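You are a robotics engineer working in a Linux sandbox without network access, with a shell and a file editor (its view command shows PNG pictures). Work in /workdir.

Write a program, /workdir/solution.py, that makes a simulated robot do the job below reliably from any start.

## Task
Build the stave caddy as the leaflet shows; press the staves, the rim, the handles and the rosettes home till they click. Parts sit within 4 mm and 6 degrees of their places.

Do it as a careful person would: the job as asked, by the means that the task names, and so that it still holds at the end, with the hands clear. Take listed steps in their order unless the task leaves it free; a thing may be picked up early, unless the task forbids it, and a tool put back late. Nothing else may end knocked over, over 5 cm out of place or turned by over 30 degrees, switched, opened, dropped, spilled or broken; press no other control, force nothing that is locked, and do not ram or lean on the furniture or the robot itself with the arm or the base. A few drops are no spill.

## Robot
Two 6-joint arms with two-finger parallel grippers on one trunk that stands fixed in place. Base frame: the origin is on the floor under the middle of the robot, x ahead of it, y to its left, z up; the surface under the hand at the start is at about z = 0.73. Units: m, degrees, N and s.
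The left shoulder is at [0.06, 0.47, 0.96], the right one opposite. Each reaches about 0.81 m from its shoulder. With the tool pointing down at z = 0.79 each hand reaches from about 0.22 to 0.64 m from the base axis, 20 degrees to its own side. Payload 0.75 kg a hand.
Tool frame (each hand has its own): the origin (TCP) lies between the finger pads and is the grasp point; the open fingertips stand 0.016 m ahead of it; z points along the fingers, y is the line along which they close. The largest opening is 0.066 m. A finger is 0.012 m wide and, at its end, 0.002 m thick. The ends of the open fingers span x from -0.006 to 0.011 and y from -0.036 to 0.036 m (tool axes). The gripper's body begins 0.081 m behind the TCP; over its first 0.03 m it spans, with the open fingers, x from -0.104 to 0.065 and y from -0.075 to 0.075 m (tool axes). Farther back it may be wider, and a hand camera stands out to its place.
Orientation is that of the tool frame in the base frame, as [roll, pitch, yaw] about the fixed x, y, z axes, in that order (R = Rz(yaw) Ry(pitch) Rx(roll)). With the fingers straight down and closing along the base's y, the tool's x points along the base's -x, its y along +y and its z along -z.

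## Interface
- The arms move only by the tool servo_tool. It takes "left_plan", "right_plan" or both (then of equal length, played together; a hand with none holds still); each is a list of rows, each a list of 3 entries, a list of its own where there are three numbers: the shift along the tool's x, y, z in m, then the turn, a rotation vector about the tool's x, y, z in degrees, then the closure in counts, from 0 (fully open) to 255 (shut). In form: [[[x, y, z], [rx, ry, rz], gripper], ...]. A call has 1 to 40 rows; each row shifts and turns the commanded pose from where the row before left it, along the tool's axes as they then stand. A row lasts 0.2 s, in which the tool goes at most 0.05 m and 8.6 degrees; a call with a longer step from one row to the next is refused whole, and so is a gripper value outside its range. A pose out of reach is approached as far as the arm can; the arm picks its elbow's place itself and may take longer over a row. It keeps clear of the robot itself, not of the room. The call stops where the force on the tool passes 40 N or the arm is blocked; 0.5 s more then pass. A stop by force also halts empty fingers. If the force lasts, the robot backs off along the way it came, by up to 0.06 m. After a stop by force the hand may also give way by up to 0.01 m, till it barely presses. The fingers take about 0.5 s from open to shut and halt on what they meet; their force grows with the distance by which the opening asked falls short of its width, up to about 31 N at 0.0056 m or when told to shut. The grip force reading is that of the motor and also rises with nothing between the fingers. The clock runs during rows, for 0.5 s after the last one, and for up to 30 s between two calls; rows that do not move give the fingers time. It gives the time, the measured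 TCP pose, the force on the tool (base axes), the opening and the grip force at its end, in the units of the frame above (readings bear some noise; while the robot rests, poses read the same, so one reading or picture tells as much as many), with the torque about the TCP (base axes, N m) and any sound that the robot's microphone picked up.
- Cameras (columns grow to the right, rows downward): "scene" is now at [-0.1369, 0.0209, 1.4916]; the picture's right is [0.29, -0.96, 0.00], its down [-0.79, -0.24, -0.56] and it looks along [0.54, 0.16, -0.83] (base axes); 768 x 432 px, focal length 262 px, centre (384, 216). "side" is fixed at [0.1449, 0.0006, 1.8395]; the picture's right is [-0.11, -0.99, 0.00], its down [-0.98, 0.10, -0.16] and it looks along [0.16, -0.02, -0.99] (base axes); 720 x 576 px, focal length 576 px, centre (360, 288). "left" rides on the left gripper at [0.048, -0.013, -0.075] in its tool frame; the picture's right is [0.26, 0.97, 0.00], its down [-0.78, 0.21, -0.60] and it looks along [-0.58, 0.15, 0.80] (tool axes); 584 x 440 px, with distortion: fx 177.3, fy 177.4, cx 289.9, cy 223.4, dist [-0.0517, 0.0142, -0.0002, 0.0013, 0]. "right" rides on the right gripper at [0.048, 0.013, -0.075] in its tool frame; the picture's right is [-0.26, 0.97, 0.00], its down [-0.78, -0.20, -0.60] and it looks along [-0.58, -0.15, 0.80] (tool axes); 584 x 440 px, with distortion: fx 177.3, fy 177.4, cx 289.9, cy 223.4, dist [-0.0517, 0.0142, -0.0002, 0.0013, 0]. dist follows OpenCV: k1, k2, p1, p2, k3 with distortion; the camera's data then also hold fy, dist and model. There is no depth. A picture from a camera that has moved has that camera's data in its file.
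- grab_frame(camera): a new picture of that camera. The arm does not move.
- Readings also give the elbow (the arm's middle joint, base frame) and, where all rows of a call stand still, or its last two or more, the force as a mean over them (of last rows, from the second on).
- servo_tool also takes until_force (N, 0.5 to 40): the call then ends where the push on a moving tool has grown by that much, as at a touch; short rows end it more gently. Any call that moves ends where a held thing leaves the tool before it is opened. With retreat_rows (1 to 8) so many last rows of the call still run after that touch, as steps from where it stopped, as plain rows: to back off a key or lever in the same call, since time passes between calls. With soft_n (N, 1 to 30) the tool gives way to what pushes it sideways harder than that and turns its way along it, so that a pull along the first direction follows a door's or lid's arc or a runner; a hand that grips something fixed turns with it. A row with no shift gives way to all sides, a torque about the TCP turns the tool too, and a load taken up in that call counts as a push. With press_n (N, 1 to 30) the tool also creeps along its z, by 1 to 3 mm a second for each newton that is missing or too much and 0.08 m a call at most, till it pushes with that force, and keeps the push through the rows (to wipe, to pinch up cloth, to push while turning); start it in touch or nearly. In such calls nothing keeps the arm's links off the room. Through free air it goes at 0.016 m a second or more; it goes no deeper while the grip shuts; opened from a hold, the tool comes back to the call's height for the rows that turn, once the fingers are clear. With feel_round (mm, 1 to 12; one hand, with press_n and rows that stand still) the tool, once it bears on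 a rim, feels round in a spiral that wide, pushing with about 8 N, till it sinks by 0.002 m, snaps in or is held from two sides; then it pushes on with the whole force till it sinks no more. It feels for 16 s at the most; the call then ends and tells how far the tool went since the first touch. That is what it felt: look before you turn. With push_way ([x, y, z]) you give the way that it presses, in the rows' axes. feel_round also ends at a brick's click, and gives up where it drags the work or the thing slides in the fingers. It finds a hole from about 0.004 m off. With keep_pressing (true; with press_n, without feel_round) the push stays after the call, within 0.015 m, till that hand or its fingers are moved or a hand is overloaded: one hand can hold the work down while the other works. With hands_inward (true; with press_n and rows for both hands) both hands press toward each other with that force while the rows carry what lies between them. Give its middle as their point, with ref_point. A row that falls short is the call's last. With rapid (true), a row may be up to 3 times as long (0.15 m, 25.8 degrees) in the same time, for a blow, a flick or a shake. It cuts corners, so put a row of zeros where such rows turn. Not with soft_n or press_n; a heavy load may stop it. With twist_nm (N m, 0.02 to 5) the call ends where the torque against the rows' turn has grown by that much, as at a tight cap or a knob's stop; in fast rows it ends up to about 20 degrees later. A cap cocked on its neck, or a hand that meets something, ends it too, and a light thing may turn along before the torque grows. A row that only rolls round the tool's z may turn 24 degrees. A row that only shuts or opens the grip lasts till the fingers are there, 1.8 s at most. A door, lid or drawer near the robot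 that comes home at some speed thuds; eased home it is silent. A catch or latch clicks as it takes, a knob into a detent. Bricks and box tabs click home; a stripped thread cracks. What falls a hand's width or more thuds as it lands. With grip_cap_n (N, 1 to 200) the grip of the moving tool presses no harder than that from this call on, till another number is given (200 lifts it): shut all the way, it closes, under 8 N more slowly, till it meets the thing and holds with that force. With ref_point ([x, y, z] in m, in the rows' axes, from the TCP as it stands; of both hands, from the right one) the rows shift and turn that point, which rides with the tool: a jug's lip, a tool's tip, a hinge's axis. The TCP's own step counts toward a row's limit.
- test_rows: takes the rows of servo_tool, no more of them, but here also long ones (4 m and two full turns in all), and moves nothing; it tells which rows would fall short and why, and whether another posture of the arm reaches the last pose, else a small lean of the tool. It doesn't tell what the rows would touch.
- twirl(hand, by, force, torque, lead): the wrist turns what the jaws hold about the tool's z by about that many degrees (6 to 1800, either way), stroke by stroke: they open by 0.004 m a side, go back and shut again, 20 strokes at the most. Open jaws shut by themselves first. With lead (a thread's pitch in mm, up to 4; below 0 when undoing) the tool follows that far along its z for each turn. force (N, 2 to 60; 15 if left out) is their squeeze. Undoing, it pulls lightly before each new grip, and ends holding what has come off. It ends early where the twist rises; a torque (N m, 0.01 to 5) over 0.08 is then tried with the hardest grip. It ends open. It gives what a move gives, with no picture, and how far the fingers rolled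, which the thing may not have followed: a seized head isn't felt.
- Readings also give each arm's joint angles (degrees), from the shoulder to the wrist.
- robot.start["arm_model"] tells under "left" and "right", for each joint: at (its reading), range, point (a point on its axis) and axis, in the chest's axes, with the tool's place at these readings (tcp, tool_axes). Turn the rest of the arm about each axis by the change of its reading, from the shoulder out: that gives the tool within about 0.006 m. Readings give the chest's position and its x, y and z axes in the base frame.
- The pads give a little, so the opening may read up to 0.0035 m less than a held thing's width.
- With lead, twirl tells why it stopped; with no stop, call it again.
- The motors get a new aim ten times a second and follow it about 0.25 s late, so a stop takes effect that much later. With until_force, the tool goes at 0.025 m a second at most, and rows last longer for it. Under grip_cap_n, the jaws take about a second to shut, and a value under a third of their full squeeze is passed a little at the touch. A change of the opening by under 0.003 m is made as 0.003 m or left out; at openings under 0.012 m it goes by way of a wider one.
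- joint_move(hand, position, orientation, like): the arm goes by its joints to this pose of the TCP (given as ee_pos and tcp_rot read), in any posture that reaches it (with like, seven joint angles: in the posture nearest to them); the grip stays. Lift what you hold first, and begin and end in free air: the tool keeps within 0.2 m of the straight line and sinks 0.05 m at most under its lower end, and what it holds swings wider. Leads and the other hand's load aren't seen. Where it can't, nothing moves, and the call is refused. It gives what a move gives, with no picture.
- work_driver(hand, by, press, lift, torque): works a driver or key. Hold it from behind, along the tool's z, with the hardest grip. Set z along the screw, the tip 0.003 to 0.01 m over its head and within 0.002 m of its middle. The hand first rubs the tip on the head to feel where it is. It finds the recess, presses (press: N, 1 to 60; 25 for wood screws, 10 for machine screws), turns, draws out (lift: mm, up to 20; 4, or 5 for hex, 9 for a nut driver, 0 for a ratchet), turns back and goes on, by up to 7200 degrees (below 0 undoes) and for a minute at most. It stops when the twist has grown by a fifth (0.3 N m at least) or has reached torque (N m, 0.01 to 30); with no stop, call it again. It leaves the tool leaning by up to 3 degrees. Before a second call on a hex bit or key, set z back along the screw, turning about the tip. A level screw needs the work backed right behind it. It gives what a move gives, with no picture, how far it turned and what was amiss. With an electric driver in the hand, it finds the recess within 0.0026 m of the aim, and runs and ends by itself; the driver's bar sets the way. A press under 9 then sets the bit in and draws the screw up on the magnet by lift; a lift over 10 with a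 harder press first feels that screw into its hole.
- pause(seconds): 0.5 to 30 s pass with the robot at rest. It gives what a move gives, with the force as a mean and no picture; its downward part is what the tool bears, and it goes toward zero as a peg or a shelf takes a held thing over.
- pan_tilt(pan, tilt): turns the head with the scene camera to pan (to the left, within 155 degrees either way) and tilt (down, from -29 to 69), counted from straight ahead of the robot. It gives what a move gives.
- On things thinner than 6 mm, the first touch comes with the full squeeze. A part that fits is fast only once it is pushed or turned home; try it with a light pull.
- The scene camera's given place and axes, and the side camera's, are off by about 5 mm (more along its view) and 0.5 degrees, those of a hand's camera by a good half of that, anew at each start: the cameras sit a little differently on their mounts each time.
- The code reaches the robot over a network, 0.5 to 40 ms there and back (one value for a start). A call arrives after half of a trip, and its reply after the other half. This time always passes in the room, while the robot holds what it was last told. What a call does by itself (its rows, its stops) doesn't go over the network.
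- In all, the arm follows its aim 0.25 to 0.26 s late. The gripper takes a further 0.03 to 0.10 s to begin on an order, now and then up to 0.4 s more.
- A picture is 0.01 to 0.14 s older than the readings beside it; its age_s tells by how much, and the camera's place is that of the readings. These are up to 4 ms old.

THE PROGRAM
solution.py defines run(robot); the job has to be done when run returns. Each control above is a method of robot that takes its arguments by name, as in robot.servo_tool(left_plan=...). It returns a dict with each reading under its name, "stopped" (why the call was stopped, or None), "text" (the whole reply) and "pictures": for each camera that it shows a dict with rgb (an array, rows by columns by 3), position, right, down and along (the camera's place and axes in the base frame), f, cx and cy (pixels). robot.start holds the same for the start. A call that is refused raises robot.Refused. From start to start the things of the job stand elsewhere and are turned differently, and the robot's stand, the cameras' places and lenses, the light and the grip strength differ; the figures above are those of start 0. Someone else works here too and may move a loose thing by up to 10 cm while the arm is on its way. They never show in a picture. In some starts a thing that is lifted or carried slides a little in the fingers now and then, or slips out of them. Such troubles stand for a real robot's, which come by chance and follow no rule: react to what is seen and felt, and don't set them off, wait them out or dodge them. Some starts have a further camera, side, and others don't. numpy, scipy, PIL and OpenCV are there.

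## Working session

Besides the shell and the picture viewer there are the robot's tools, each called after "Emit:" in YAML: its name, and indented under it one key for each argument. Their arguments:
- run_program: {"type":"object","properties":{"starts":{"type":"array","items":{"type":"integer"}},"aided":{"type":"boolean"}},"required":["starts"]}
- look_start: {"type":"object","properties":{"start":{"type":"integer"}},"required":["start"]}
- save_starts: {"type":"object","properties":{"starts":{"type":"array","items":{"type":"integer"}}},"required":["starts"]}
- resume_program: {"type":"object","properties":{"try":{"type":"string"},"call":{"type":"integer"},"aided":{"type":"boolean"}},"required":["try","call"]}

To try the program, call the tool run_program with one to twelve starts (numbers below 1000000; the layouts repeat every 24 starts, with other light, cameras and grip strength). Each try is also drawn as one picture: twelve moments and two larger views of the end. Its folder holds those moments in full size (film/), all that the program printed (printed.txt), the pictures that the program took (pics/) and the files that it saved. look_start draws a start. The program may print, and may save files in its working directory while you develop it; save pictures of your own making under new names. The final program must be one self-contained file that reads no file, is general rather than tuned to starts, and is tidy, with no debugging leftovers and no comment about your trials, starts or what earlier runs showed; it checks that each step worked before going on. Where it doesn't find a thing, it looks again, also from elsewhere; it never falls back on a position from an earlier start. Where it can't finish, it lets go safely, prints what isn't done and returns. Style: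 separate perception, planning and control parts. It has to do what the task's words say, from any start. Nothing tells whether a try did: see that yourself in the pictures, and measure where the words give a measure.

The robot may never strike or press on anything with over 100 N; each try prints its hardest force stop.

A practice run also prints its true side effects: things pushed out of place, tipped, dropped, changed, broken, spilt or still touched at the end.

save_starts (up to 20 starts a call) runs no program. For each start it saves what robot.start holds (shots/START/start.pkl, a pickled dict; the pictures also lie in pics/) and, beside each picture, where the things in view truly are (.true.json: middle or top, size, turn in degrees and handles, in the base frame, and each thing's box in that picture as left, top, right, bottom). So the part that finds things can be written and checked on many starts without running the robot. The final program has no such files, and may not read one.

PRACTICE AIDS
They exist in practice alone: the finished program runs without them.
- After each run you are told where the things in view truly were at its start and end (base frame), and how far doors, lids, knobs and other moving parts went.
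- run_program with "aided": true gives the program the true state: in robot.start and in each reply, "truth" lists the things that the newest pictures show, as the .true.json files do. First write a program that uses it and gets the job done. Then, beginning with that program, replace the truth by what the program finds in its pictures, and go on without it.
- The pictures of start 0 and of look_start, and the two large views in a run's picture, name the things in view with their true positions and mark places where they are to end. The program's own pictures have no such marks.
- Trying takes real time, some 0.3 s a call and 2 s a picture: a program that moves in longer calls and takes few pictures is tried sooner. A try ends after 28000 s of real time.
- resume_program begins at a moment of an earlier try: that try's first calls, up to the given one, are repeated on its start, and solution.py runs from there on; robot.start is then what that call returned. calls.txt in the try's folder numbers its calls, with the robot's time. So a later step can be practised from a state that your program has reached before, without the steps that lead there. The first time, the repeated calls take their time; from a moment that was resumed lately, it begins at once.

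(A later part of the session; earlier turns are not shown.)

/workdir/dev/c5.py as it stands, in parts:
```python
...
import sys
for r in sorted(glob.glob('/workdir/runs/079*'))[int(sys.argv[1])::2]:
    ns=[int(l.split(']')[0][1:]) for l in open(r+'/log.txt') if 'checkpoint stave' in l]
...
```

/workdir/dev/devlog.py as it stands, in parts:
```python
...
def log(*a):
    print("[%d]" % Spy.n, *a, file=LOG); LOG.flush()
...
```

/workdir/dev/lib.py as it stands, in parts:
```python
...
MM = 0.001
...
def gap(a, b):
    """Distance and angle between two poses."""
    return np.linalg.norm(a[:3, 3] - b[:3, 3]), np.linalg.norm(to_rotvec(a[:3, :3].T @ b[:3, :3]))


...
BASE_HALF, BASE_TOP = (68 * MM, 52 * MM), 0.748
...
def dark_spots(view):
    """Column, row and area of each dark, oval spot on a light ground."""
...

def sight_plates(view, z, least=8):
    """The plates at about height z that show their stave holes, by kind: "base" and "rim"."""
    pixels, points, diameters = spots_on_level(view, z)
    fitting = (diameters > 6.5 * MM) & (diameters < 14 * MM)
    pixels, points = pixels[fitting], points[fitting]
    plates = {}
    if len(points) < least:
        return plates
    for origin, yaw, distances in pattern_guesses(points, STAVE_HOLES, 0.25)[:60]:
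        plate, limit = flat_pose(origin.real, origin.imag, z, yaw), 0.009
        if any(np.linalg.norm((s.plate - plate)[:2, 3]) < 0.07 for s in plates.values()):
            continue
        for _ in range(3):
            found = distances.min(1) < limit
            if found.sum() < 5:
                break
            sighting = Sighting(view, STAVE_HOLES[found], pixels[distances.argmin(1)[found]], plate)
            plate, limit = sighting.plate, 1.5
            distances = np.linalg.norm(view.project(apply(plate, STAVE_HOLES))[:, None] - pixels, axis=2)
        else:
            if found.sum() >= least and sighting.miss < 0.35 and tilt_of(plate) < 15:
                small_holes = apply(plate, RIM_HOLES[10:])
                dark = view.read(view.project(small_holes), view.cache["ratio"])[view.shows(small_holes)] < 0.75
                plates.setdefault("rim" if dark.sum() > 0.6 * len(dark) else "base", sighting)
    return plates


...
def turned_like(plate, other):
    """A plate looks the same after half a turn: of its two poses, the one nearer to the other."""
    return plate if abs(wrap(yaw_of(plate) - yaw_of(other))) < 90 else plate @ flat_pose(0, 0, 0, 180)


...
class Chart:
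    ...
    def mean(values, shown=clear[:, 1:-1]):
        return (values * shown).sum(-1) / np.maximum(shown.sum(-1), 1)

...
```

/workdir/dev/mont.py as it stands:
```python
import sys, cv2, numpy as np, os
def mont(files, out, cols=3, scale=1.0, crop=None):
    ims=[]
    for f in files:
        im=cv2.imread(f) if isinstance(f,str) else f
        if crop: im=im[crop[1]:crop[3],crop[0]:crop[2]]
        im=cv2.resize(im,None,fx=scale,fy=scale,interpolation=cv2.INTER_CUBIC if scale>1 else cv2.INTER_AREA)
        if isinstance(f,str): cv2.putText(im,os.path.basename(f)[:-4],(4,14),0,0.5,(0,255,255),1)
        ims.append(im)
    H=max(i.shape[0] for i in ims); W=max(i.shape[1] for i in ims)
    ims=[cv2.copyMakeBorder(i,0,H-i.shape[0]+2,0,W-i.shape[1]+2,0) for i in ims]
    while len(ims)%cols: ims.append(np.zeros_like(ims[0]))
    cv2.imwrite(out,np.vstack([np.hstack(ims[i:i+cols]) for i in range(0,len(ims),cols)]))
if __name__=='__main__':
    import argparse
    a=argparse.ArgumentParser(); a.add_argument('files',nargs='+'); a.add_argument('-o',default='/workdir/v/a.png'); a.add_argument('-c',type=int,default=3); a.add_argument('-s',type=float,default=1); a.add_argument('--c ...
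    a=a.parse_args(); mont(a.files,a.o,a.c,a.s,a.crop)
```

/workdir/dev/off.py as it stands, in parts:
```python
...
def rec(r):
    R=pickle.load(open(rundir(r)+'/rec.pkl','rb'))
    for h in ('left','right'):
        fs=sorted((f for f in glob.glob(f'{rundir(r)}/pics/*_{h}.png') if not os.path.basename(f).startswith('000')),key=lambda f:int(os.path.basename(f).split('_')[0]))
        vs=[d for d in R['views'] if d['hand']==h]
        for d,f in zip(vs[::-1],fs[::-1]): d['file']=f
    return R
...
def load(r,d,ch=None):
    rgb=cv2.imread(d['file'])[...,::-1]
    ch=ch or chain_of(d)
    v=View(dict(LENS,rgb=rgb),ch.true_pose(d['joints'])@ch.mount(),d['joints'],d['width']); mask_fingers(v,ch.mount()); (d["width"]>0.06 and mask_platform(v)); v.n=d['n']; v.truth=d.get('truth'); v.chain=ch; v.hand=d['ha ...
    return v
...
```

```bash
cd /workdir/dev; cat src/50_control.py src/82_top.py src/90_run.py
```

```text
# ======================================================================================
# Control
# ======================================================================================

STIFFNESS = np.array([43.0, 265.0, 227.0, 10.4, 37.0, 10.4])
# How far each joint's aim lies beyond the joint while it turns down (first row) or up;
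# for the shoulder, per metre of reach.
TRAILS = np.array([[-0.28, -4.05, -0.85, -0.08, -0.12, -0.23], [0.28, -0.95, -0.18, 0.12, 0.0, 0.24]])
TRAIL_SPREAD = np.array([0.3, 0.55, 0.5, 0.35, 0.45, 0.35])
AIM_LOW, AIM_HIGH = np.array([[-174, -100, 16, -174, -100, -174], [174, 69.5, 176, 174, 125.5, 174]])
OPEN = 66 * MM


def closure_for(width):
    return int(round(np.clip(255 * (1 - width / OPEN), 0, 255)))


class Arm:
    """Drives one arm to true poses, allowing for the sag and the friction of its soft joints."""

    def __init__(self, robot, name):
        self.robot, self.name, self.chain = robot, name, Chain(name)
        self.closure, self.clicks, self.hooking, self.gains = 0, 0, None, 1
        self.load, self.load_bodies, self.taken_at = np.eye(4), [cuboid(0, 0, 0, 0)], None
        self.take(robot.start)
        self.assume(self.joints)
        self.trails, self.run_up, self.adrift = TRAILS.copy(), np.zeros(6), True

    def take(self, reply):
        rotation = Rotation.from_euler("xyz", reply[self.name + "_tcp_rot"], degrees=True).as_matrix()
        self.joints = self.chain.solve(pose(reply[self.name + "_ee_pos"], rotation))
        self.width = reply[self.name + "_width"]
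        self.force = np.array(reply[self.name + "_wrist_force"], float)
        self.reply = reply
        self.listen(reply)

    def listen(self, reply):
        self.clicks += sum(str(reply.get("heard")).count(sound) for sound in ("snap", "click"))

    def assume(self, aim):
        """Takes it that the robot's command stands at these joint aims."""
        self.aim, self.command = np.array(aim), self.chain.forward(aim)
        self.goal, self.trail = self.joints.copy(), aim - self.joints
        self.strain, self.side_push = np.zeros(6), np.zeros(3)

    @property
    def tool(self):
        return self.chain.true_pose(self.joints)

    @property
    def target(self):
        return self.chain.true_pose(self.goal)

    @property
    def holds(self):
        """Whether something keeps the fingers apart, or has been hooked between them at their present closure."""
        return self.closure == self.hooking or self.width > OPEN * (1 - self.closure / 255) + 2.5 * MM

    def at(self, point):
        """Where a point of the tool is."""
        return apply(self.tool, point)

    def overhang(self):
        """How far below the TCP a held part may reach."""
        corners = apply(self.load, np.vstack(self.load_bodies)) if self.holds else np.zeros((1, 3))
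        return np.linalg.norm(corners[:, ::2], axis=1).max()

    def loading(self, q):
        """Scale of each joint's trail: the shoulder's grows with the reach."""
        wrist = self.chain.links(q)[1][4]
        return np.array([1, np.linalg.norm((wrist - self.chain.shoulder)[:2]), 1, 1, 1, 1])

    def at_rest(self, q):
        """The aims that hold the joints at q."""
        return q + self.trails.mean(0) * self.loading(q)

    def jump(self, tool):
        """Goes to a pose by the joints, after which the robot's aim is known exactly."""
        q = self.at_rest(self.chain.joints_for(tool))
        aim = self.chain.forward(q)
        angles = Rotation.from_matrix(aim[:3, :3]).as_euler("xyz", degrees=True)
        self.take(self.robot.joint_move(hand=self.name, position=aim[:3, 3].tolist(), orientation=angles.tolist(),
                                        like=np.insert(q, 2, 0.0).tolist()))
        self.assume(q)
        self.adrift = False

    def rows_to(self, aim, eased):
        """Rows that take the robot's command to these joint aims; eased rows slow down towards the end."""
        aim = np.clip(aim, AIM_LOW, AIM_HIGH)
        start, end = self.command, self.chain.forward(aim)
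        distance, angle = gap(start, end)
        count = int(max(distance / 0.047, angle / 8.2)) + 1
        shares = list(np.arange(1, count + 1) / count)
        while eased and (1 - ([0] + shares)[-2]) * (distance + angle * 2 * MM) > 1.5 * MM:
            shares.insert(-1, (1 + ([0] + shares)[-2]) / 2)
        rows = []
        for share in shares:
            step = inverse(self.command) @ blend(start, end, share)
            shift, turn = np.round(step[:3, 3], 4), np.round(to_rotvec(step[:3, :3]), 2)
            rows.append([shift.tolist(), turn.tolist(), self.closure])
            self.command = self.command @ pose(shift, from_rotvec(turn))
        self.aim = aim
        return rows

    def send(self, aims, rest=1, **options):
        """Plays these joint aims as rows and waits for some rows more."""
        rows = [row for k, aim in enumerate(aims) for row in self.rows_to(aim, k == len(aims) - 1)]
        rows += [[[0, 0, 0], [0, 0, 0], self.closure]] * rest
        for first in range(0, len(rows), 40):
            self.take(self.robot.servo_tool(**{self.name + "_plan": rows[first:first + 40]}, **options))
            if "left the tool" in str(self.reply["stopped"]):
                self.hooking = None
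            if self.reply["stopped"] or "out of reach" in self.reply["text"]:
                self.assume(self.joints + self.trail)
                self.adrift = True
                raise Trouble("the %s arm was stopped: %s" % (self.name, self.reply["stopped"] or "out of reach"))

    def aims_along(self, waypoints, stride):
        """Joint aims for straight lines through the waypoints, each ahead of its joint by the trail."""
        aims, start = [], self.target
        self.run_up = np.zeros(6)
        for end in waypoints:
            distance, angle = gap(start, end)
            count = int(max(distance / stride, angle / 7.5)) + 1
            for k in range(count):
                q = self.chain.joints_for(blend(start, end, (k + 1) / count))
                step = q - self.goal
                self.run_up = np.where(step * self.run_up > 0, self.run_up + step, step)
                wanted = np.where(step > 0, self.trails[1], self.trails[0]) * self.loading(q)
                self.trail = self.trail + (wanted - self.trail) * np.clip(np.abs(self.run_up) / 0.05 - 0.5, 0, 1)
                self.goal = q
                aims.append(q + self.trail)
            start = end
        return aims

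    def move(self, *waypoints, stride=0.04, rest=1, free=True):
        """Moves through the waypoints; in free air, learns the trails from where it has got to."""
        self.send(self.aims_along(waypoints, stride), rest)
        if free:
            self.goal, self.trail = self.joints.copy(), self.aim - self.joints
            loading = self.loading(self.goal)
            surprise = np.clip(self.trail / loading - self.trails, -1, 1) * np.clip(2 * loading, 0, 1) ** 4
            self.trails += 0.35 * surprise * [self.run_up < -0.07, self.run_up > 0.07]
            self.adrift |= (np.abs(self.trails - TRAILS) > 1.4 * TRAIL_SPREAD).any()
            self.trails = np.clip(self.trails, TRAILS - TRAIL_SPREAD, TRAILS + TRAIL_SPREAD)

    def travel(self, tool, height, width=None):
        """Rises to a height, crosses over without winding up the wrist, and comes down to a pose."""
        start, end = (shifted(m, max(height - m[2, 3], 0) * UP) for m in (self.target, tool))
        if self.adrift:
            note("RESYNC", self.name, (self.trails - TRAILS).ravel())
            self.move(start, free=False)
            with contextlib.suppress(self.robot.Refused):
                self.jump(start)
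        first, last = self.chain.solve(start), self.chain.solve(end)
        count = int(np.abs(last - first).max() / 20) + 1
        over = [pose(blend(start, end, share)[:3, 3], self.chain.forward(first + share * (last - first))[:3, :3])
                for share in np.arange(1, count) / count]
        if width is not None:
            if gap(start, self.target)[0] > MM:
                self.move(start, rest=0, free=False)
            self.closure = closure_for(width)
        self.move(start, *over, end, tool)

    def settle(self, tool, point=(0, 0, 0), within=0.7 * MM, tries=5):
        """Moves until a point of the tool is where this pose puts it."""
        for _ in range(tries):
            distance = np.linalg.norm(self.at(point) - apply(tool, point))
            if distance < within and gap(self.tool, tool)[1] < 0.7:
                break
            self.move(tool, stride=0.01)

    def grip(self, width):
        self.closure, self.hooking = closure_for(width), None
        self.send([], rest=4)

    def bear(self, tool, point, newtons, stride=0.008):
        """Takes a point of the tool to a place, at whatever height it bears, and pushes it down there.

        The aims trail as on a way down, and are strained beyond the joints so that the push is
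        straight; what the point then misses sideways is made up for in the next push.
        """
        place = apply(tool, point)
        tool, start = shifted(tool, UP * (self.at(point) - place)), self.target
        self.goal = self.chain.joints_for(shifted(start, (tool[2, 3] - start[2, 3] + 2 * MM) * UP))
        aims = np.array(self.aims_along([tool], stride))
        aims = np.vstack([aims, aims[-1]])
        levers = self.chain.levers(self.goal + self.chain.offsets, place)
        strain = np.degrees(levers @ (self.side_push - newtons * UP) / STIFFNESS)
        if not self.strain.any():
            aims = np.vstack([aims, aims[-1], aims[-1]])
        strains, self.strain = np.linspace(self.strain, strain, len(aims) + 1)[1:], strain
        self.send(aims + strains)
        miss = (place - self.at(point)) * [1, 1, 0]
        wanted = self.side_push + 0.6 * np.linalg.solve(levers.T / STIFFNESS @ levers, miss) * [1, 1, 0]
        axes = spin(2, bearing(place - self.chain.shoulder))
        self.side_push = axes @ np.clip(wanted @ axes, -6, 6)

    def relax(self):
        """Stops pushing and stays where it is."""
        aim = self.at_rest(self.joints)
        self.send(np.linspace(self.aim, aim, 3)[1:])
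        self.assume(aim)

    def press(self, tool, point, most, lowest, highest=np.inf):
        """Pushes down at a pose, harder and harder, until a click.

        It ends without one at the most force, when the point has sunk below the lowest height,
        or when a fair push leaves it above the highest.
        """
        clicks = self.clicks
        pushed = []  # dev
        for newtons in np.arange(6, most + 13, 3.5):
            self.bear(tool, point, newtons)
            pushed.append((newtons, *((self.at(point) - apply(tool, point)) / MM).round(1), round(self.force[2], 1)))  # dev
            height = self.at(point)[2]
            if self.clicks > clicks or height < lowest or self.force[2] > (most if height < highest else 9):
                break
        note("press", len(pushed), np.array(pushed[0]), np.array(pushed[-1]), self.clicks - clicks)
        self.relax()

    def rise(self, height, stride=0.012):
        self.move(shifted(self.target, height * UP), stride=stride, free=False)

    def past_load(self, view):
        """The view without what the held part hides."""
        return view.behind([apply(self.tool @ self.load, body) for body in self.load_bodies if self.holds])

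    def look(self):
        reply = self.robot.grab_frame(camera=self.name)
        self.listen(reply)
        view = View(reply["pictures"][self.name], self.tool @ self.chain.mount(), self.joints.copy(), self.width)
        view.rgb = np.minimum(view.rgb * self.gains, 255)
        mask_fingers(view, self.chain.mount())
        if not self.holds:
            mask_platform(view)
        return view

    # The rim

    def fit_on_rim(self):
        self.persist(self.right, self.take_rim, self.put_rim, self.rim_sits)
        self.rimmed = True

    def take_rim(self, arm):
        rim = self.seek_rim()
        _, grip, rim, _ = best_transfer(arm.chain, rim_grips(), 0.04, (either_way(rim), self.tray_blocks(), 0.1),
                                        (either_way(self.rim_seat()), [], 0.05))
        note("rim grip", rim[:3, 3] / MM, 180 - tilt_of(grip), grip[:3, 3] / MM)
        arm.travel(shifted(rim @ grip, 0.05 * UP), self.floor, 0.05)
        seen, backing = fit_rim(arm.look(), rim, (6, 6, 3, 1, 1, 3))
        note("rim again", (seen - rim)[:3, 3] / MM, tilt_of(seen), backing)
        if backing < 0.5:
            raise Trouble("the rim is no longer where it was")
        self.close_on(arm, self.reach_for(arm, seen, grip, 0.04, 0.014 * UP), RIM_BODY)
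        self.lift_clear(arm)

    def put_rim(self, arm):
        hand = inverse(arm.load)
        aside = pose((-0.04 * hand[:3, 0] - 2.1 * hand[:3, 3]) * [1, 1, 0])
        seat = easiest(arm.chain, [seat @ hand for seat in either_way(self.rim_seat())], arm.width) @ arm.load
        view = self.hover(arm, [shifted(seat, 0.04 * UP) @ aside])
        load, backing = fit_load(view, arm.tool, arm.load, rim_outline)
        if backing < 0.5:
            self.put_back(arm)
            raise Trouble("the rim is not to be seen in the fingers")
        arm.load = load
        self.confirm_caddy(arm, arm.past_load(view))
        tool = turned_like(self.rim_seat(RIM_THICKNESS), seat) @ inverse(load)
        arm.move(shifted(tool, 0.025 * UP), shifted(tool, 0.005 * UP))
        self.push_home(arm, tool, load[:3, 3], 4.5 * MM, 0.036)
        arm.rise(0.035)

    def rim_sits(self, arm):
        """Whether the rim is on the staves; if it has not clicked yet, both fingertips press it home."""
        for _ in range(3):
            arm.closure = 0
            view = self.look_at(arm, self.rim_seat()[:3, 3], 0.16) or arm.look()
            guesses = [self.rim_seat(), self.rim_seat(6 * MM)] + rim_guesses(view, self.rim_seat()[:2, 3], 0.2, STAVE_TOP)
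            rim, backing = max((fit_rim(view, guess, (4, 4, 4, 2, 2, 2)) for guess in guesses), key=lambda fit: fit[1])
            note("rim on", (rim - self.rim_seat())[:3, 3] / MM, tilt_of(rim), backing, self.clicked)
            if backing < 0.6 or rim[2, 3] > STAVE_TOP + 9 * MM or tilt_of(rim) > 5:
                return False
            self.places["base"] = turned_like(levelled(rim, BASE_TOP), self.places["base"])
            if self.clicked:
                return True
            plans = [(grip_at(rim[:3, 3], rim[:3, :3] @ hand_down(yaw, lean), lowest_corner(lean)), lean)
                     for yaw in (0, 180) for lean in range(-24, 41, 8)]
            tool, lean = max(plans, key=lambda plan: ease(arm.chain, plan[0], OPEN, lift=0.03) - abs(plan[1]) / 100)
            arm.travel(shifted(tool, 8 * MM * UP), self.floor, OPEN)
            arm.settle(shifted(tool, 6 * MM * UP), lowest_corner(lean), within=MM)
            arm.move(shifted(tool, -2 * MM * UP), stride=0.003, free=False)
            if not self.clicked:
                arm.press(tool, lowest_corner(lean), 31, STAVE_TOP - 6 * MM)
            arm.rise(0.03)
        return self.clicked or rim[2, 3] < STAVE_TOP + 2 * MM

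    # The handles

    def fit_on_handles(self):
        for self.seat in sorted(HANDLE_SEATS, key=lambda seat: -(self.rim_seat() @ seat)[0, 3]):
            self.persist(self.right, self.take_handle, self.put_handle, self.handle_sits)
            self.handles.append(self.seat)
            self.on_rim.append(apply(self.seat, HANDLE_BODY))
            checkpoint(self, "handle")

    def take_handle(self, arm):
        """Takes a handle from its rack; fingers that shut off its middle would jerk the tray and tip the rosettes over."""
        handle = self.seek_handle()
        _, grip, handle, _ = best_transfer(arm.chain, handle_grips(), 0.03, (either_way(handle), [], 0.06),
                                           (either_way(self.rim_seat() @ self.seat), [], 0.06))
        note("handle grip", 180 - tilt_of(grip))
        arm.travel(shifted(handle @ grip, 0.055 * UP), self.floor, 0.03)
        self.reach_for(arm, handle, grip, 0.03, 0.045 * UP)
        shift, backing = sight_handle_rack(arm.look(), self.places["rack"])
        note("handle rack", shift / MM, backing)
        if backing > 0.5:
            handle, self.places["rack"] = shifted(handle, shift), shifted(self.places["rack"], shift)
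        arm.settle(handle @ grip, within=0.7 * MM, tries=6)
        miss = apply(inverse(handle @ grip), arm.at(TCP))
        note("centred", miss / MM)
        self.close_on(arm, grip @ pose(miss * [1, 0, 1]), [HANDLE_BODY])
        note("tray moved", sight_handle_rack(arm.look(), self.places["rack"])[0] / MM)
        arm.rise(0.01, stride=0.003)
        arm.rise(0.015)
        note("tray moved", sight_handle_rack(arm.look(), self.places["rack"])[0] / MM)

    def put_handle(self, arm):
        self.floor = TOP_HEIGHT
        view = self.hover(arm, either_way(self.rim_seat(0.06) @ self.seat))
        self.confirm_caddy(arm, arm.past_load(view))
        hovering = arm.tool @ arm.load
        arm.move(turned_like(self.rim_seat(0.06) @ self.seat, hovering) @ inverse(arm.load))
        arm.move(turned_like(self.rim_seat(0.018) @ self.seat, hovering) @ inverse(arm.load))
        close = arm.look()
        self.spot_caddy(arm.past_load(close))
        arm.load = sight_held_handle([view, close], arm.tool, arm.load)
        tool = turned_like(self.rim_seat(HANDLE_PEG) @ self.seat, hovering) @ inverse(arm.load)
        self.push_home(arm, tool, arm.load[:3, 3], 4 * MM, 0.026)
        arm.rise(0.055)

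    def handle_sits(self, arm):
        return self.sits_on_rim(arm, apply(self.seat, (HANDLE_TOP + 4 * MM) * UP))

    def sits_on_rim(self, arm, top):
        """Whether a part is home in the rim; if it has not clicked, the fingertips feel for its top and press it."""
        offered, self.offered, bore = self.offered, False, False
        for _ in range(3):
            if offered and not self.clicked:
                arm.closure = 0
                self.seek_caddy(arm)
                point = apply(self.rim_seat(), top)
                bore = self.tap_home(arm, point, point, self.caddy_blocks(), 9 * MM)
                note("tapped", self.clicked, bore)
        return offered and (self.clicked or bore)

    # The rosettes

    def fit_on_rosettes(self):
        for self.hole in ROSETTE_HOLES:
            self.persist(self.right, self.take_rosette, self.put_rosette, self.rosette_sits)
            self.on_rim.append(ROSETTE_BODY + self.hole - ROSETTE_PIN * UP)
            checkpoint(self, "rosette")

    def rosette_place(self, above):
        """The pose of a rosette whose pin ends so far above the mouth of its hole."""
        return self.rim_seat(above) @ pose(self.hole)

    def take_rosette(self, arm):
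        """Takes a rosette; one that has tipped over where it is hard to get at is laid down elsewhere instead."""
        rosette = self.seek_rosette()
        blocks = self.tray_blocks() + self.caddy_blocks() + [Block(pose(), (1, 1), min(rosette[2, 3], TRAY))]
        self.rosettes.insert(0, rosette)
        plan = best_transfer(arm.chain, rosette_grips(), 0.042, (level_ways(rosette), blocks, 0.06),
                             (any_way(self.rosette_place(-ROSETTE_PIN)), self.caddy_blocks(), 0.06))
        note("rosette grip", plan[0], 180 - tilt_of(plan[1]), 180 - tilt_of(plan[2] @ plan[1]))
        if plan[0] < 0 and tilt_of(rosette) > 10:
            places = handy_places(arm.chain, rosette, self.spare_spots(), rosette_grips(), 0.042, blocks)
            easy, grip, _, place = best_transfer(arm.chain, tipped_grips(), 0.042, ([rosette], blocks, 0.06), (places, blocks, 0.06))
            note("rosette move", easy, 180 - tilt_of(rosette @ grip), place[:3, 3] / MM)
            if easy > plan[0] + 0.1:
                self.pick_rosette(arm, rosette, grip)
                self.set_down(arm, place @ inverse(arm.load))
                self.rosettes[0] = place
                raise Trouble("the rosette had no room for the hand")
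        self.pick_rosette(arm, plan[2], plan[1])
        self.rosettes.pop(0)

    def pick_rosette(self, arm, rosette, grip):
        arm.travel(shifted(rosette @ grip, 0.035 * UP), self.floor, 0.05)
        face = apply(rosette, ROSETTE_FACE * UP)
        seen, likeness = fit_rosette([arm.look()], rosette)
        shift = apply(seen, ROSETTE_FACE * UP) - face
        note("rosette again", shift / MM, tilt_of(seen), likeness)
        if likeness < 0.25 or np.linalg.norm(shift) > 0.012 or abs(tilt_of(seen) - tilt_of(rosette)) > 10:
            raise Trouble("the rosette is no longer where it was")
        self.close_on(arm, self.reach_for(arm, shifted(rosette, shift), grip, 0.042, 0.014 * UP), [ROSETTE_BODY])
        if arm.width < 0.016:
            arm.grip(0.042)
            raise Trouble("the rosette has tipped in the fingers")
        arm.rise(0.03)

    def put_rosette(self, arm):
        tools = [place @ inverse(arm.load) for place in any_way(self.rosette_place(-ROSETTE_PIN))]
        rotation = easiest(arm.chain, tools, 0.04, self.caddy_blocks())[:3, :3]

        def held_at(above):
            return grip_at(self.rosette_place(above)[:3, 3], rotation, arm.load[:3, 3])

        arm.travel(held_at(0.05), self.crossing(arm))
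        self.confirm_caddy(arm, arm.past_load(arm.look()))
        arm.move(held_at(0.05), held_at(0.006))
        view = arm.look()
        self.spot_caddy(arm.past_load(view))
        load, backing = sight_held_rosette(view, arm.tool, arm.load)
        if backing < 0.45:
            self.put_back(arm)
            raise Trouble("the rosette is not to be seen in the fingers")
        arm.load = load
        self.sound_pin(arm, shifted(held_at(0), self.rim_seat()[:3, :3] @ (np.sign(self.hole) * (-8, 7, 0) * MM)))
        self.push_home(arm, held_at(0), arm.load[:3, 3], 3 * MM, 0.04)
        arm.rise(0.03)

    def sound_pin(self, arm, tool):
        """Sets the pin on the rim beside its hole; where it bears tells how far the rosette is along the camera's line of sight."""
        pin = arm.load[:3, 3]
        arm.move(shifted(tool, 7 * MM * UP))
        arm.settle(shifted(tool, 6 * MM * UP), pin, within=1.5 * MM, tries=2)
        arm.move(shifted(tool, -4 * MM * UP), stride=0.003, free=False)
        arm.bear(tool, pin, 4)
        lower = np.clip(arm.at(pin)[2] - apply(tool, pin)[2] + 0.3 * MM, -5 * MM, 5 * MM)
        sight = unit(apply(arm.tool @ arm.load, ROSETTE_FACE * UP) - (arm.tool @ arm.chain.mount())[:3, 3])
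        shift = sight * lower * -sight[2] / (sight[2] ** 2 + 0.12)
        note("sounded", (arm.at(pin) - apply(tool, pin)) / MM, arm.force, shift / MM)
        arm.relax()
        note("again", (sight_held_rosette(arm.look(), arm.tool, arm.load)[0] - arm.load)[:3, 3] / MM)
        arm.load = shifted(arm.load, np.array([*shift[:2], -lower]) @ arm.tool[:3, :3])
        arm.rise(0.008, stride=0.004)

    def rosette_sits(self, arm):
        return self.sits_on_rim(arm, self.hole + (HEART_TOP - ROSETTE_PIN + 3 * MM) * UP)

    def withdraw(self):
        """Sets down what is still held and takes both hands clear."""
        for arm, step in itertools.product((self.left, self.right), (self.back_off, self.put_back, self.park)):
            if step != self.put_back or arm.holds:
                with contextlib.suppress(Trouble, arm.robot.Refused):
                    step(arm)


def run(robot):
    job = Job(robot)
    steps = [("finding the kit", job.get_ready), ("bringing the base within reach", job.centre_base), ("the pad", job.lay_pad),
             ("the staves", job.set_staves), ("the bands", job.slip_on_bands), ("the rim", job.fit_on_rim),
             ("the handles", job.fit_on_handles), ("the rosettes", job.fit_on_rosettes)]
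    for done, (name, step) in enumerate(steps):
        try:
            step()
        except (Trouble, robot.Refused) as trouble:
            print("Stopped, as %s. Not done: %s." % (trouble, ", ".join(name for name, _ in steps[done:])))
            break
    else:
        print("The caddy is built.")
    job.withdraw()
```

```bash
cd /workdir/dev; cat src/35_calib.py; cat devlog.py | head -120
```

```text
OFFSET_SPREAD = np.array([1.0, 1.0, 1.5, 4.0, 4.0, 4.0])


def calibrate(records, outlines):
    """Sets the joint offsets and camera mounts that make the sighted plates lie flat and keep still.

    A record holds a chain, a plate's name, its height and a sighting; outlines are those of each
    chain's fingers. A plate that was moved between two sightings only loses that one tie.
    Returns the plate's pose for each sighting.
    """
    chains = list(outlines)
    heights = np.array([z for _, _, z, _ in records])
    names = [name for _, name, _, _ in records]
    ties = [(i, names.index(name, i + 1)) for i, name in enumerate(names) if name in names[i + 1:]]

    def plates(x):
        own = dict(zip(chains, x.reshape(-1, 12)))
        mounts = {chain: chain.mount(own[chain][6:]) for chain in chains}
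        return np.array([chain.forward(s.view.joints + own[chain][:6]) @ mounts[chain] @ s.from_camera
                         for chain, _, _, s in records])

    def residuals(x, slack):
        p = plates(x)
        parts = [soften(p[:, 2, 3] - heights, 0.5 * MM * slack), soften(p[:, :2, 2].ravel(), 0.004 * slack)]
        for i, j in ties:
            turn = wrap(yaw_of(p[i]) - yaw_of(p[j]), 180)
            parts.append(soften(np.r_[(p[i, :2, 3] - p[j, :2, 3]) / MM, 2 * turn], 0.5 * slack))
        for chain, own in zip(chains, x.reshape(-1, 12)):
            parts += [own[:6] / OFFSET_SPREAD, own[6:] / MOUNT_SPREAD, finger_errors(chain, outlines[chain], own[6:])]
        return np.concatenate(parts)

    x = np.concatenate([np.r_[chain.offsets, chain.mount_error] for chain in chains])
    for slack in (12, 4, 1):
        x = gauss_newton(lambda x: residuals(x, slack), x, rounds=3)
    for chain, own in zip(chains, x.reshape(-1, 12)):
        chain.offsets, chain.mount_error = own[:6], own[6:]
    return plates(x)


def colour_gains(sightings):
    """The gains that take the cast of camera and light out of the bare base's wood, where that is not overexposed."""
    face = np.array(list(itertools.product(range(-40, 41, 4), range(-26, 27, 4), [0]))) * MM
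    tints = [BASE_COLOUR] * 50
    for sighting in sightings:
        view, points = sighting.view, apply(sighting.plate, face)
        colours = view.read(view.project(points))
        tints += list((colours / np.maximum(colours[:, 1:2], 1))[view.shows(points) & (colours.max(1) < 248)])
    return np.float32(np.clip(BASE_COLOUR / np.median(tints, 0), 0.88, 1.12))

# ---------------- development harness (not part of the final program) ----------------
import pickle, time, os, traceback
np.set_printoptions(suppress=True, linewidth=200, precision=2)
LOG = open("log.txt", "w")
REC = dict(calls=[], views=[], notes=[])
def log(*a):
    print("[%d]" % Spy.n, *a, file=LOG); LOG.flush()
class Spy:
    n = 0
    truth = {}
    def __init__(self, robot):
        self.r = robot; self.start = robot.start; self.Refused = robot.Refused
        Spy.truth = robot.start.get("truth"); Spy.last_truth = Spy.truth
    def __getattr__(self, name):
        def call(**kw):
            r = getattr(self.r, name)(**kw); Spy.n += 1
            if r.get("truth") and name == "grab_frame": Spy.last_truth = r["truth"]
            REC["calls"].append((Spy.n, name, {k: v for k, v in kw.items() if not k.endswith("_plan")}, {k: v for k, v in r.items() if k not in ("pictures",)}))
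            extra = [l for l in r.get("text", "").split("\n") if l and not l.startswith(("left_", "right_", "time_s", "chest", "head pan", "right joints", "left joints", "stops so far")) and l.strip()]
            if name != "grab_frame" and extra: log("   >>", " | ".join(extra)[:300])
            return r
        return call
_look, _send = Arm.look, Arm.send
def look(self, *a, **k):
    v = _look(self, *a, **k); v.n = Spy.n; v.truth = Spy.last_truth
    REC["views"].append(dict(n=Spy.n, hand=self.name, joints=v.joints, width=v.width, camera=v.camera, offsets=self.chain.offsets.copy(), mount=self.chain.mount_error.copy(), truth=Spy.last_truth))
    return v
def send(self, aims, *a, **k):
    try: _send(self, aims, *a, **k)
    finally: REC["notes"].append(("send", Spy.n, self.name, np.array(aims), self.aim.copy(), self.joints.copy(), self.goal.copy(), self.trail.copy(), self.trails.copy(), None, self.force.copy(), self.width))
Arm.look, Arm.send = look, send
def save_rec(): pickle.dump(REC, open("rec.pkl", "wb"))
def things(name, truth=None): return [t for t in (truth or Spy.last_truth or []) if name in t["name"]]

def checkpoint(job, tag):
    log("checkpoint", tag)
    if tag != "ready": job = copy.copy(job); job.table_views = []; job.records = []; job.outlines = {}
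    class P(pickle.Pickler):
        def persistent_id(self, o): return "robot" if isinstance(o, Spy) else None
        def reducer_override(self, o):
            if isinstance(o, View): return (View.__new__, (View,), {k: ({} if k == "cache" else v.astype(np.uint8) if k in ("rgb", "free") else v) for k, v in o.__dict__.items()})
            return NotImplemented
    import sys, types
    m = sys.modules.setdefault(__name__, types.ModuleType(__name__)); m.__dict__.update({k: v for k, v in globals().items() if isinstance(v, type)})
    with open("ck_%d.pkl" % Spy.n, "wb") as f: P(f).dump(job)
def restore(robot, path):
    class U(pickle.Unpickler):
        def persistent_load(self, i): return robot
        def find_class(self, m, n): return globals()[n] if n in globals() and isinstance(globals()[n], type) and not m.startswith(("numpy", "scipy")) else super().find_class(m, n)
    Spy.n = int(path.split("_")[-1][:-4])
    job = U(open(path, "rb")).load()
    for _, v in getattr(job, "table_views", []): v.rgb, v.free = v.rgb.astype(np.float32), v.free.astype(np.float32)
    fresh = Job(robot)
    for o, f in ((job, fresh), (job.left, fresh.left), (job.right, fresh.right)):
        for k, v in f.__dict__.items(): o.__dict__.setdefault(k, v)
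    return job

def state(a, tag=""):
    T = a.tool; r = a.reply
    log(tag, "p", T[:3, 3] * 1000, "err", (T - a.target)[:3, 3] * 1000, "F", a.force, "w", round(a.width * 1000, 1), "side", a.side_push[:2])
def observe(arm, c, d=0.2, z=0.83):
    out = bearing(c - arm.chain.shoulder)
    for lean in range(70, 0, -3):
        T = pose(np.array([c[0], c[1], z]) - d * heading(out), hand_down(out, lean))
        if arm.chain.margin(T) > 0: break
    log("observer lean", lean)
    arm.move(shifted(T, [0, 0, 0.05]), T)
def guarded(f):
    def run(robot):
        robot = Spy(robot)
        try: f(robot)
        except SystemError: log('END')
        except Exception:
            log(traceback.format_exc()); print(traceback.format_exc()[-120:])
        finally: save_rec()
    return run
def note(*w): log(*[round(float(x), 3) if isinstance(x, (float, np.floating)) else np.array(x) if isinstance(x, list) else x for x in w])
def _trouble(self, *a): Exception.__init__(self, *a); log("TROUBLE", *a)
Trouble.__init__ = _trouble
```

```bash
cd /workdir/dev; cp -r src src_081; cat > /tmp/a.py <<'E'
from off import *
import lib,inspect
src=inspect.getsource(lib.sight_plates).replace('6.5 * MM','5 * MM').replace('def sight_plates','def sight2')
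exec(src,lib.__dict__)
import collections
C=collections.Counter(); T=[0,0]
for r in sorted(glob.glob('/workdir/runs/081*'))+sorted(glob.glob('/workdir/runs/079*'))[:6]:
    R=rec(r)
    for d in R['views'][:24]:
        if 'file' not in d: continue
        v=load(r,d); dark_spots(v)
        t=time.time(); a=sight_plates(v,BASE_TOP); T[0]+=time.time()-t
        t=time.time(); b=lib.sight2(v,BASE_TOP); T[1]+=time.time()-t
        C[(tuple(sorted(a)),tuple(sorted(b)))]+=1
        if sorted(a)!=sorted(b) or any(gap(turned_like(a[k].plate,b[k].plate),b[k].plate)[0]>0.002 for k in a): print(r[-12:],d['n'],{k:(len(s.holes),round(s.miss,2),s.plate[:3,3]) for k,s in a.items()},{k:(len(s.holes),round(s.miss,2),s.plate[:3,3]) for k,s in b.items()})
print(C,T)
E
./py /tmp/a.py
```

```text
081_start145 12 {} {'base': (10, np.float64(0.05), array([0.3 , 0.09, 0.74]))}
Counter({(('base',), ('base',)): 255, (('rim',), ('rim',)): 75, ((), ()): 45, (('base', 'rim'), ('base', 'rim')): 41, ((), ('base',)): 1}) [6.95851469039917, 7.105910301208496]
```

Emit:
save_starts:
  starts: [200,201,202,203,204,205,206,207,208,209,210,211,212,213,214,215,216,217,218,219]

```text
shots/200: start.pkl, pics/000_scene.true.json, pics/000_right.true.json, pics/000_left.true.json, pics/000_side.true.json
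shots/201: start.pkl, pics/000_scene.true.json, pics/000_right.true.json, pics/000_left.true.json, pics/000_side.true.json
shots/202: start.pkl, pics/000_scene.true.json, pics/000_right.true.json, pics/000_left.true.json, pics/000_side.true.json
shots/203: start.pkl, pics/000_scene.true.json, pics/000_right.true.json, pics/000_left.true.json, pics/000_side.true.json
shots/204: start.pkl, pics/000_scene.true.json, pics/000_right.true.json, pics/000_left.true.json, pics/000_side.true.json
shots/205: start.pkl, pics/000_scene.true.json, pics/000_right.true.json, pics/000_left.true.json, pics/000_side.true.json
shots/206: start.pkl, pics/000_scene.true.json, pics/000_right.true.json, pics/000_left.true.json, pics/000_side.true.json
shots/207: start.pkl, pics/000_scene.true.json, pics/000_right.true.json, pics/000_left.true.json, pics/000_side.true.json
shots/208: start.pkl, pics/000_scene.true.json, pics/000_right.true.json, pics/000_left.true.json, pics/000_side.true.json
shots/209: start.pkl, pics/000_scene.true.json, pics/000_right.true.json, pics/000_left.true.json, pics/000_side.true.json
shots/210: start.pkl, pics/000_scene.true.json, pics/000_right.true.json, pics/000_left.true.json, pics/000_side.true.json
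shots/211: start.pkl, pics/000_scene.true.json, pics/000_right.true.json, pics/000_left.true.json, pics/000_side.true.json
shots/212: start.pkl, pics/000_scene.true.json, pics/000_right.true.json, pics/000_left.true.json, pics/000_side.true.json
shots/213: start.pkl, pics/000_scene.true.json, pics/000_right.true.json, pics/000_left.true.json, pics/000_side.true.json
shots/214: start.pkl, pics/000_scene.true.json, pics/000_right.true.json, pics/000_left.true.json, pics/000_side.true.json
shots/215: start.pkl, pics/000_scene.true.json, pics/000_right.true.json, pics/000_left.true.json, pics/000_side.true.json
shots/216: start.pkl, pics/000_scene.true.json, pics/000_right.true.json, pics/000_left.true.json, pics/000_side.true.json
shots/217: start.pkl, pics/000_scene.true.json, pics/000_right.true.json, pics/000_left.true.json, pics/000_side.true.json
shots/218: start.pkl, pics/000_scene.true.json, pics/000_right.true.json, pics/000_left.true.json, pics/000_side.true.json
shots/219: start.pkl, pics/000_scene.true.json, pics/000_right.true.json, pics/000_left.true.json, pics/000_side.true.json
```

Emit:
save_starts:
  starts: [220,221,222,223,224,225,226,227,228,229,230,231,232,233,234,235,236,237,238,239]

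```text
shots/220: start.pkl, pics/000_scene.true.json, pics/000_right.true.json, pics/000_left.true.json, pics/000_side.true.json
shots/221: start.pkl, pics/000_scene.true.json, pics/000_right.true.json, pics/000_left.true.json, pics/000_side.true.json
shots/222: start.pkl, pics/000_scene.true.json, pics/000_right.true.json, pics/000_left.true.json, pics/000_side.true.json
shots/223: start.pkl, pics/000_scene.true.json, pics/000_right.true.json, pics/000_left.true.json, pics/000_side.true.json
shots/224: start.pkl, pics/000_scene.true.json, pics/000_right.true.json, pics/000_left.true.json, pics/000_side.true.json
shots/225: start.pkl, pics/000_scene.true.json, pics/000_right.true.json, pics/000_left.true.json, pics/000_side.true.json
shots/226: start.pkl, pics/000_scene.true.json, pics/000_right.true.json, pics/000_left.true.json, pics/000_side.true.json
shots/227: start.pkl, pics/000_scene.true.json, pics/000_right.true.json, pics/000_left.true.json, pics/000_side.true.json
shots/228: start.pkl, pics/000_scene.true.json, pics/000_right.true.json, pics/000_left.true.json, pics/000_side.true.json
shots/229: start.pkl, pics/000_scene.true.json, pics/000_right.true.json, pics/000_left.true.json, pics/000_side.true.json
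shots/230: start.pkl, pics/000_scene.true.json, pics/000_right.true.json, pics/000_left.true.json, pics/000_side.true.json
shots/231: start.pkl, pics/000_scene.true.json, pics/000_right.true.json, pics/000_left.true.json, pics/000_side.true.json
shots/232: start.pkl, pics/000_scene.true.json, pics/000_right.true.json, pics/000_left.true.json, pics/000_side.true.json
shots/233: start.pkl, pics/000_scene.true.json, pics/000_right.true.json, pics/000_left.true.json, pics/000_side.true.json
shots/234: start.pkl, pics/000_scene.true.json, pics/000_right.true.json, pics/000_left.true.json, pics/000_side.true.json
shots/235: start.pkl, pics/000_scene.true.json, pics/000_right.true.json, pics/000_left.true.json, pics/000_side.true.json
shots/236: start.pkl, pics/000_scene.true.json, pics/000_right.true.json, pics/000_left.true.json, pics/000_side.true.json
shots/237: start.pkl, pics/000_scene.true.json, pics/000_right.true.json, pics/000_left.true.json, pics/000_side.true.json
shots/238: start.pkl, pics/000_scene.true.json, pics/000_right.true.json, pics/000_left.true.json, pics/000_side.true.json
shots/239: start.pkl, pics/000_scene.true.json, pics/000_right.true.json, pics/000_left.true.json, pics/000_side.true.json
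```

Emit:
save_starts:
  starts: [240,241,242,243,244,245,246,247,248,249,250,251,252,253,254,255,256,257,258,259]

```text
shots/240: start.pkl, pics/000_scene.true.json, pics/000_right.true.json, pics/000_left.true.json, pics/000_side.true.json
shots/241: start.pkl, pics/000_scene.true.json, pics/000_right.true.json, pics/000_left.true.json, pics/000_side.true.json
shots/242: start.pkl, pics/000_scene.true.json, pics/000_right.true.json, pics/000_left.true.json, pics/000_side.true.json
shots/243: start.pkl, pics/000_scene.true.json, pics/000_right.true.json, pics/000_left.true.json, pics/000_side.true.json
shots/244: start.pkl, pics/000_scene.true.json, pics/000_right.true.json, pics/000_left.true.json, pics/000_side.true.json
shots/245: start.pkl, pics/000_scene.true.json, pics/000_right.true.json, pics/000_left.true.json, pics/000_side.true.json
shots/246: start.pkl, pics/000_scene.true.json, pics/000_right.true.json, pics/000_left.true.json, pics/000_side.true.json
shots/247: start.pkl, pics/000_scene.true.json, pics/000_right.true.json, pics/000_left.true.json, pics/000_side.true.json
shots/248: start.pkl, pics/000_scene.true.json, pics/000_right.true.json, pics/000_left.true.json, pics/000_side.true.json
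shots/249: start.pkl, pics/000_scene.true.json, pics/000_right.true.json, pics/000_left.true.json, pics/000_side.true.json
shots/250: start.pkl, pics/000_scene.true.json, pics/000_right.true.json, pics/000_left.true.json, pics/000_side.true.json
shots/251: start.pkl, pics/000_scene.true.json, pics/000_right.true.json, pics/000_left.true.json, pics/000_side.true.json
shots/252: start.pkl, pics/000_scene.true.json, pics/000_right.true.json, pics/000_left.true.json, pics/000_side.true.json
shots/253: start.pkl, pics/000_scene.true.json, pics/000_right.true.json, pics/000_left.true.json, pics/000_side.true.json
shots/254: start.pkl, pics/000_scene.true.json, pics/000_right.true.json, pics/000_left.true.json, pics/000_side.true.json
shots/255: start.pkl, pics/000_scene.true.json, pics/000_right.true.json, pics/000_left.true.json, pics/000_side.true.json
shots/256: start.pkl, pics/000_scene.true.json, pics/000_right.true.json, pics/000_left.true.json, pics/000_side.true.json
shots/257: start.pkl, pics/000_scene.true.json, pics/000_right.true.json, pics/000_left.true.json, pics/000_side.true.json
shots/258: start.pkl, pics/000_scene.true.json, pics/000_right.true.json, pics/000_left.true.json, pics/000_side.true.json
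shots/259: start.pkl, pics/000_scene.true.json, pics/000_right.true.json, pics/000_left.true.json, pics/000_side.true.json
```

Emit:
save_starts:
  starts: [260,261,262,263,264,265,266,267,268,269,270,271,272,273,274,275,276,277,278,279]

```text
shots/260: start.pkl, pics/000_scene.true.json, pics/000_right.true.json, pics/000_left.true.json, pics/000_side.true.json
shots/261: start.pkl, pics/000_scene.true.json, pics/000_right.true.json, pics/000_left.true.json, pics/000_side.true.json
shots/262: start.pkl, pics/000_scene.true.json, pics/000_right.true.json, pics/000_left.true.json, pics/000_side.true.json
shots/263: start.pkl, pics/000_scene.true.json, pics/000_right.true.json, pics/000_left.true.json, pics/000_side.true.json
shots/264: start.pkl, pics/000_scene.true.json, pics/000_right.true.json, pics/000_left.true.json, pics/000_side.true.json
shots/265: start.pkl, pics/000_scene.true.json, pics/000_right.true.json, pics/000_left.true.json, pics/000_side.true.json
shots/266: start.pkl, pics/000_scene.true.json, pics/000_right.true.json, pics/000_left.true.json, pics/000_side.true.json
shots/267: start.pkl, pics/000_scene.true.json, pics/000_right.true.json, pics/000_left.true.json, pics/000_side.true.json
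shots/268: start.pkl, pics/000_scene.true.json, pics/000_right.true.json, pics/000_left.true.json, pics/000_side.true.json
shots/269: start.pkl, pics/000_scene.true.json, pics/000_right.true.json, pics/000_left.true.json, pics/000_side.true.json
shots/270: start.pkl, pics/000_scene.true.json, pics/000_right.true.json, pics/000_left.true.json, pics/000_side.true.json
shots/271: start.pkl, pics/000_scene.true.json, pics/000_right.true.json, pics/000_left.true.json, pics/000_side.true.json
shots/272: start.pkl, pics/000_scene.true.json, pics/000_right.true.json, pics/000_left.true.json, pics/000_side.true.json
shots/273: start.pkl, pics/000_scene.true.json, pics/000_right.true.json, pics/000_left.true.json, pics/000_side.true.json
shots/274: start.pkl, pics/000_scene.true.json, pics/000_right.true.json, pics/000_left.true.json, pics/000_side.true.json
shots/275: start.pkl, pics/000_scene.true.json, pics/000_right.true.json, pics/000_left.true.json, pics/000_side.true.json
shots/276: start.pkl, pics/000_scene.true.json, pics/000_right.true.json, pics/000_left.true.json, pics/000_side.true.json
shots/277: start.pkl, pics/000_scene.true.json, pics/000_right.true.json, pics/000_left.true.json, pics/000_side.true.json
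shots/278: start.pkl, pics/000_scene.true.json, pics/000_right.true.json, pics/000_left.true.json, pics/000_side.true.json
shots/279: start.pkl, pics/000_scene.true.json, pics/000_right.true.json, pics/000_left.true.json, pics/000_side.true.json
```

Emit:
save_starts:
  starts: [280,281,282,283,284,285,286,287,288,289,290,291,292,293,294,295,296,297,298,299]

```text
shots/280: start.pkl, pics/000_scene.true.json, pics/000_right.true.json, pics/000_left.true.json, pics/000_side.true.json
shots/281: start.pkl, pics/000_scene.true.json, pics/000_right.true.json, pics/000_left.true.json, pics/000_side.true.json
shots/282: start.pkl, pics/000_scene.true.json, pics/000_right.true.json, pics/000_left.true.json, pics/000_side.true.json
shots/283: start.pkl, pics/000_scene.true.json, pics/000_right.true.json, pics/000_left.true.json, pics/000_side.true.json
shots/284: start.pkl, pics/000_scene.true.json, pics/000_right.true.json, pics/000_left.true.json, pics/000_side.true.json
shots/285: start.pkl, pics/000_scene.true.json, pics/000_right.true.json, pics/000_left.true.json, pics/000_side.true.json
shots/286: start.pkl, pics/000_scene.true.json, pics/000_right.true.json, pics/000_left.true.json, pics/000_side.true.json
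shots/287: start.pkl, pics/000_scene.true.json, pics/000_right.true.json, pics/000_left.true.json, pics/000_side.true.json
shots/288: start.pkl, pics/000_scene.true.json, pics/000_right.true.json, pics/000_left.true.json, pics/000_side.true.json
shots/289: start.pkl, pics/000_scene.true.json, pics/000_right.true.json, pics/000_left.true.json, pics/000_side.true.json
shots/290: start.pkl, pics/000_scene.true.json, pics/000_right.true.json, pics/000_left.true.json, pics/000_side.true.json
shots/291: start.pkl, pics/000_scene.true.json, pics/000_right.true.json, pics/000_left.true.json, pics/000_side.true.json
shots/292: start.pkl, pics/000_scene.true.json, pics/000_right.true.json, pics/000_left.true.json, pics/000_side.true.json
shots/293: start.pkl, pics/000_scene.true.json, pics/000_right.true.json, pics/000_left.true.json, pics/000_side.true.json
shots/294: start.pkl, pics/000_scene.true.json, pics/000_right.true.json, pics/000_left.true.json, pics/000_side.true.json
shots/295: start.pkl, pics/000_scene.true.json, pics/000_right.true.json, pics/000_left.true.json, pics/000_side.true.json
shots/296: start.pkl, pics/000_scene.true.json, pics/000_right.true.json, pics/000_left.true.json, pics/000_side.true.json
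shots/297: start.pkl, pics/000_scene.true.json, pics/000_right.true.json, pics/000_left.true.json, pics/000_side.true.json
shots/298: start.pkl, pics/000_scene.true.json, pics/000_right.true.json, pics/000_left.true.json, pics/000_side.true.json
shots/299: start.pkl, pics/000_scene.true.json, pics/000_right.true.json, pics/000_left.true.json, pics/000_side.true.json
```

```bash
cd /workdir/dev; cat > cam.py <<'E'
import cv2,glob,numpy as np,collections,re,sys
np.set_printoptions(suppress=True,linewidth=200,precision=2)
D={}
for f in glob.glob('/workdir/shots/*/pics/000_left.png')+glob.glob('/workdir/runs/*/pics/000_left.png'):
    s=int(re.findall(r'(\d+)/pics',f)[0]); row=[]
    for h in ('left','right'):
        im=cv2.imread(f.replace('left',h))[...,::-1].astype(np.float32)
        top=im[:330]; g=im.mean(2)
        m=top.reshape(-1,3); m=m[(m.max(1)<245)&(m.max(1)>70)].mean(0)
        noise=1.48*np.median(np.abs(g-cv2.GaussianBlur(g,(0,0),1.5))[380:430,100:480])
        a,b=(cv2.GaussianBlur(g,(0,0),s_) for s_ in (0.6,2.0))
        ga,gb=(np.hypot(cv2.Sobel(x,5,1,0),cv2.Sobel(x,5,0,1)) for x in (a,b))
        sharp=np.percentile(ga,99.7)/np.percentile(gb,99.7)
        row+=[top.mean(),(top.min(2)>245).mean()*100,np.log(m[0]/m[2]),np.log(m[0]*m[2]/m[1]**2),noise,sharp]
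    D[s]=np.array(row)
S=np.array(sorted(D)); A=np.array([D[s] for s in S]); B=A.copy()
for l in range(24):
    k=S%24==l
    for c in (2,3,8,9): B[k,c]-=np.median(A[k,c])
names=[h+n for h in 'LR' for n in ('mean','white','r/b','rb/gg','noise','sharp')]
for c,n in enumerate(names):
    o=B[:,c].argsort()
    print(n,'med %.2f'%np.median(B[:,c]),'low',' '.join('%d:%.2f'%(S[k],B[k,c]) for k in o[:6]),'| high',' '.join('%d:%.2f'%(S[k],B[k,c]) for k in o[::-1][:6]))
for s in (145,136): print(s,B[S==s])
E
python cam.py
```

```text
Lmean med 117.36 low 239:66.59 259:66.85 299:81.08 17:86.70 132:87.51 260:88.65 | high 19:152.96 256:152.08 215:147.84 142:147.79 207:147.72 145:145.97
Lwhite med 0.00 low 3:0.00 2:0.00 4:0.00 13:0.00 21:0.00 22:0.00 | high 19:12.61 263:9.97 145:8.00 152:7.36 0:7.24 244:5.96
Lr/b med 0.00 low 149:-0.18 136:-0.18 276:-0.17 152:-0.17 249:-0.16 216:-0.15 | high 23:0.27 229:0.14 259:0.12 207:0.12 247:0.12 153:0.11
Lrb/gg med 0.00 low 227:-0.07 298:-0.07 999:-0.07 155:-0.05 141:-0.05 279:-0.05 | high 217:0.10 152:0.10 145:0.09 252:0.07 207:0.07 5002:0.06
Lnoise med 2.37 low 142:0.81 77777:0.98 294:1.13 0:1.13 200:1.18 240:1.20 | high 280:4.57 143:4.25 7:4.24 225:4.19 9:4.11 146:3.95
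Lsharp med 1.99 low 250:1.63 231:1.66 139:1.68 297:1.68 235:1.68 144:1.68 | high 278:2.55 217:2.46 245:2.40 209:2.39 275:2.38 258:2.38
Rmean med 123.92 low 121:95.21 243:95.69 138:96.73 233:100.94 246:101.03 242:101.80 | high 264:161.72 274:159.55 223:159.08 271:156.40 19:156.31 239:155.79
Rwhite med 0.00 low 1:0.00 2:0.00 3:0.00 5:0.00 7:0.00 14:0.00 | high 127:14.40 1001:7.61 15:6.21 284:6.03 19:5.72 263:5.08
Rr/b med 0.00 low 299:-0.23 142:-0.18 15:-0.16 131:-0.16 276:-0.14 220:-0.14 | high 154:0.23 259:0.22 290:0.19 298:0.18 9:0.16 243:0.15
Rrb/gg med 0.00 low 227:-0.08 155:-0.06 0:-0.05 125:-0.05 286:-0.05 122:-0.05 | high 5002:0.12 235:0.07 267:0.06 154:0.06 213:0.05 201:0.05
Rnoise med 1.43 low 201:0.60 139:0.68 8:0.74 121:0.74 233:0.75 212:0.76 | high 248:2.79 12:2.79 253:2.79 137:2.72 260:2.69 130:2.56
Rsharp med 1.95 low 22:1.59 145:1.61 241:1.63 257:1.64 144:1.65 255:1.66 | high 122:2.36 18:2.32 212:2.29 224:2.29 10:2.27 284:2.26
145 [[145.97   8.    -0.1    0.09   1.94   1.69 140.85   0.    -0.02   0.02   1.3    1.61]]
136 [[111.15   0.    -0.18   0.     1.65   2.28 118.7    0.    -0.08   0.02   1.87   1.97]]
```

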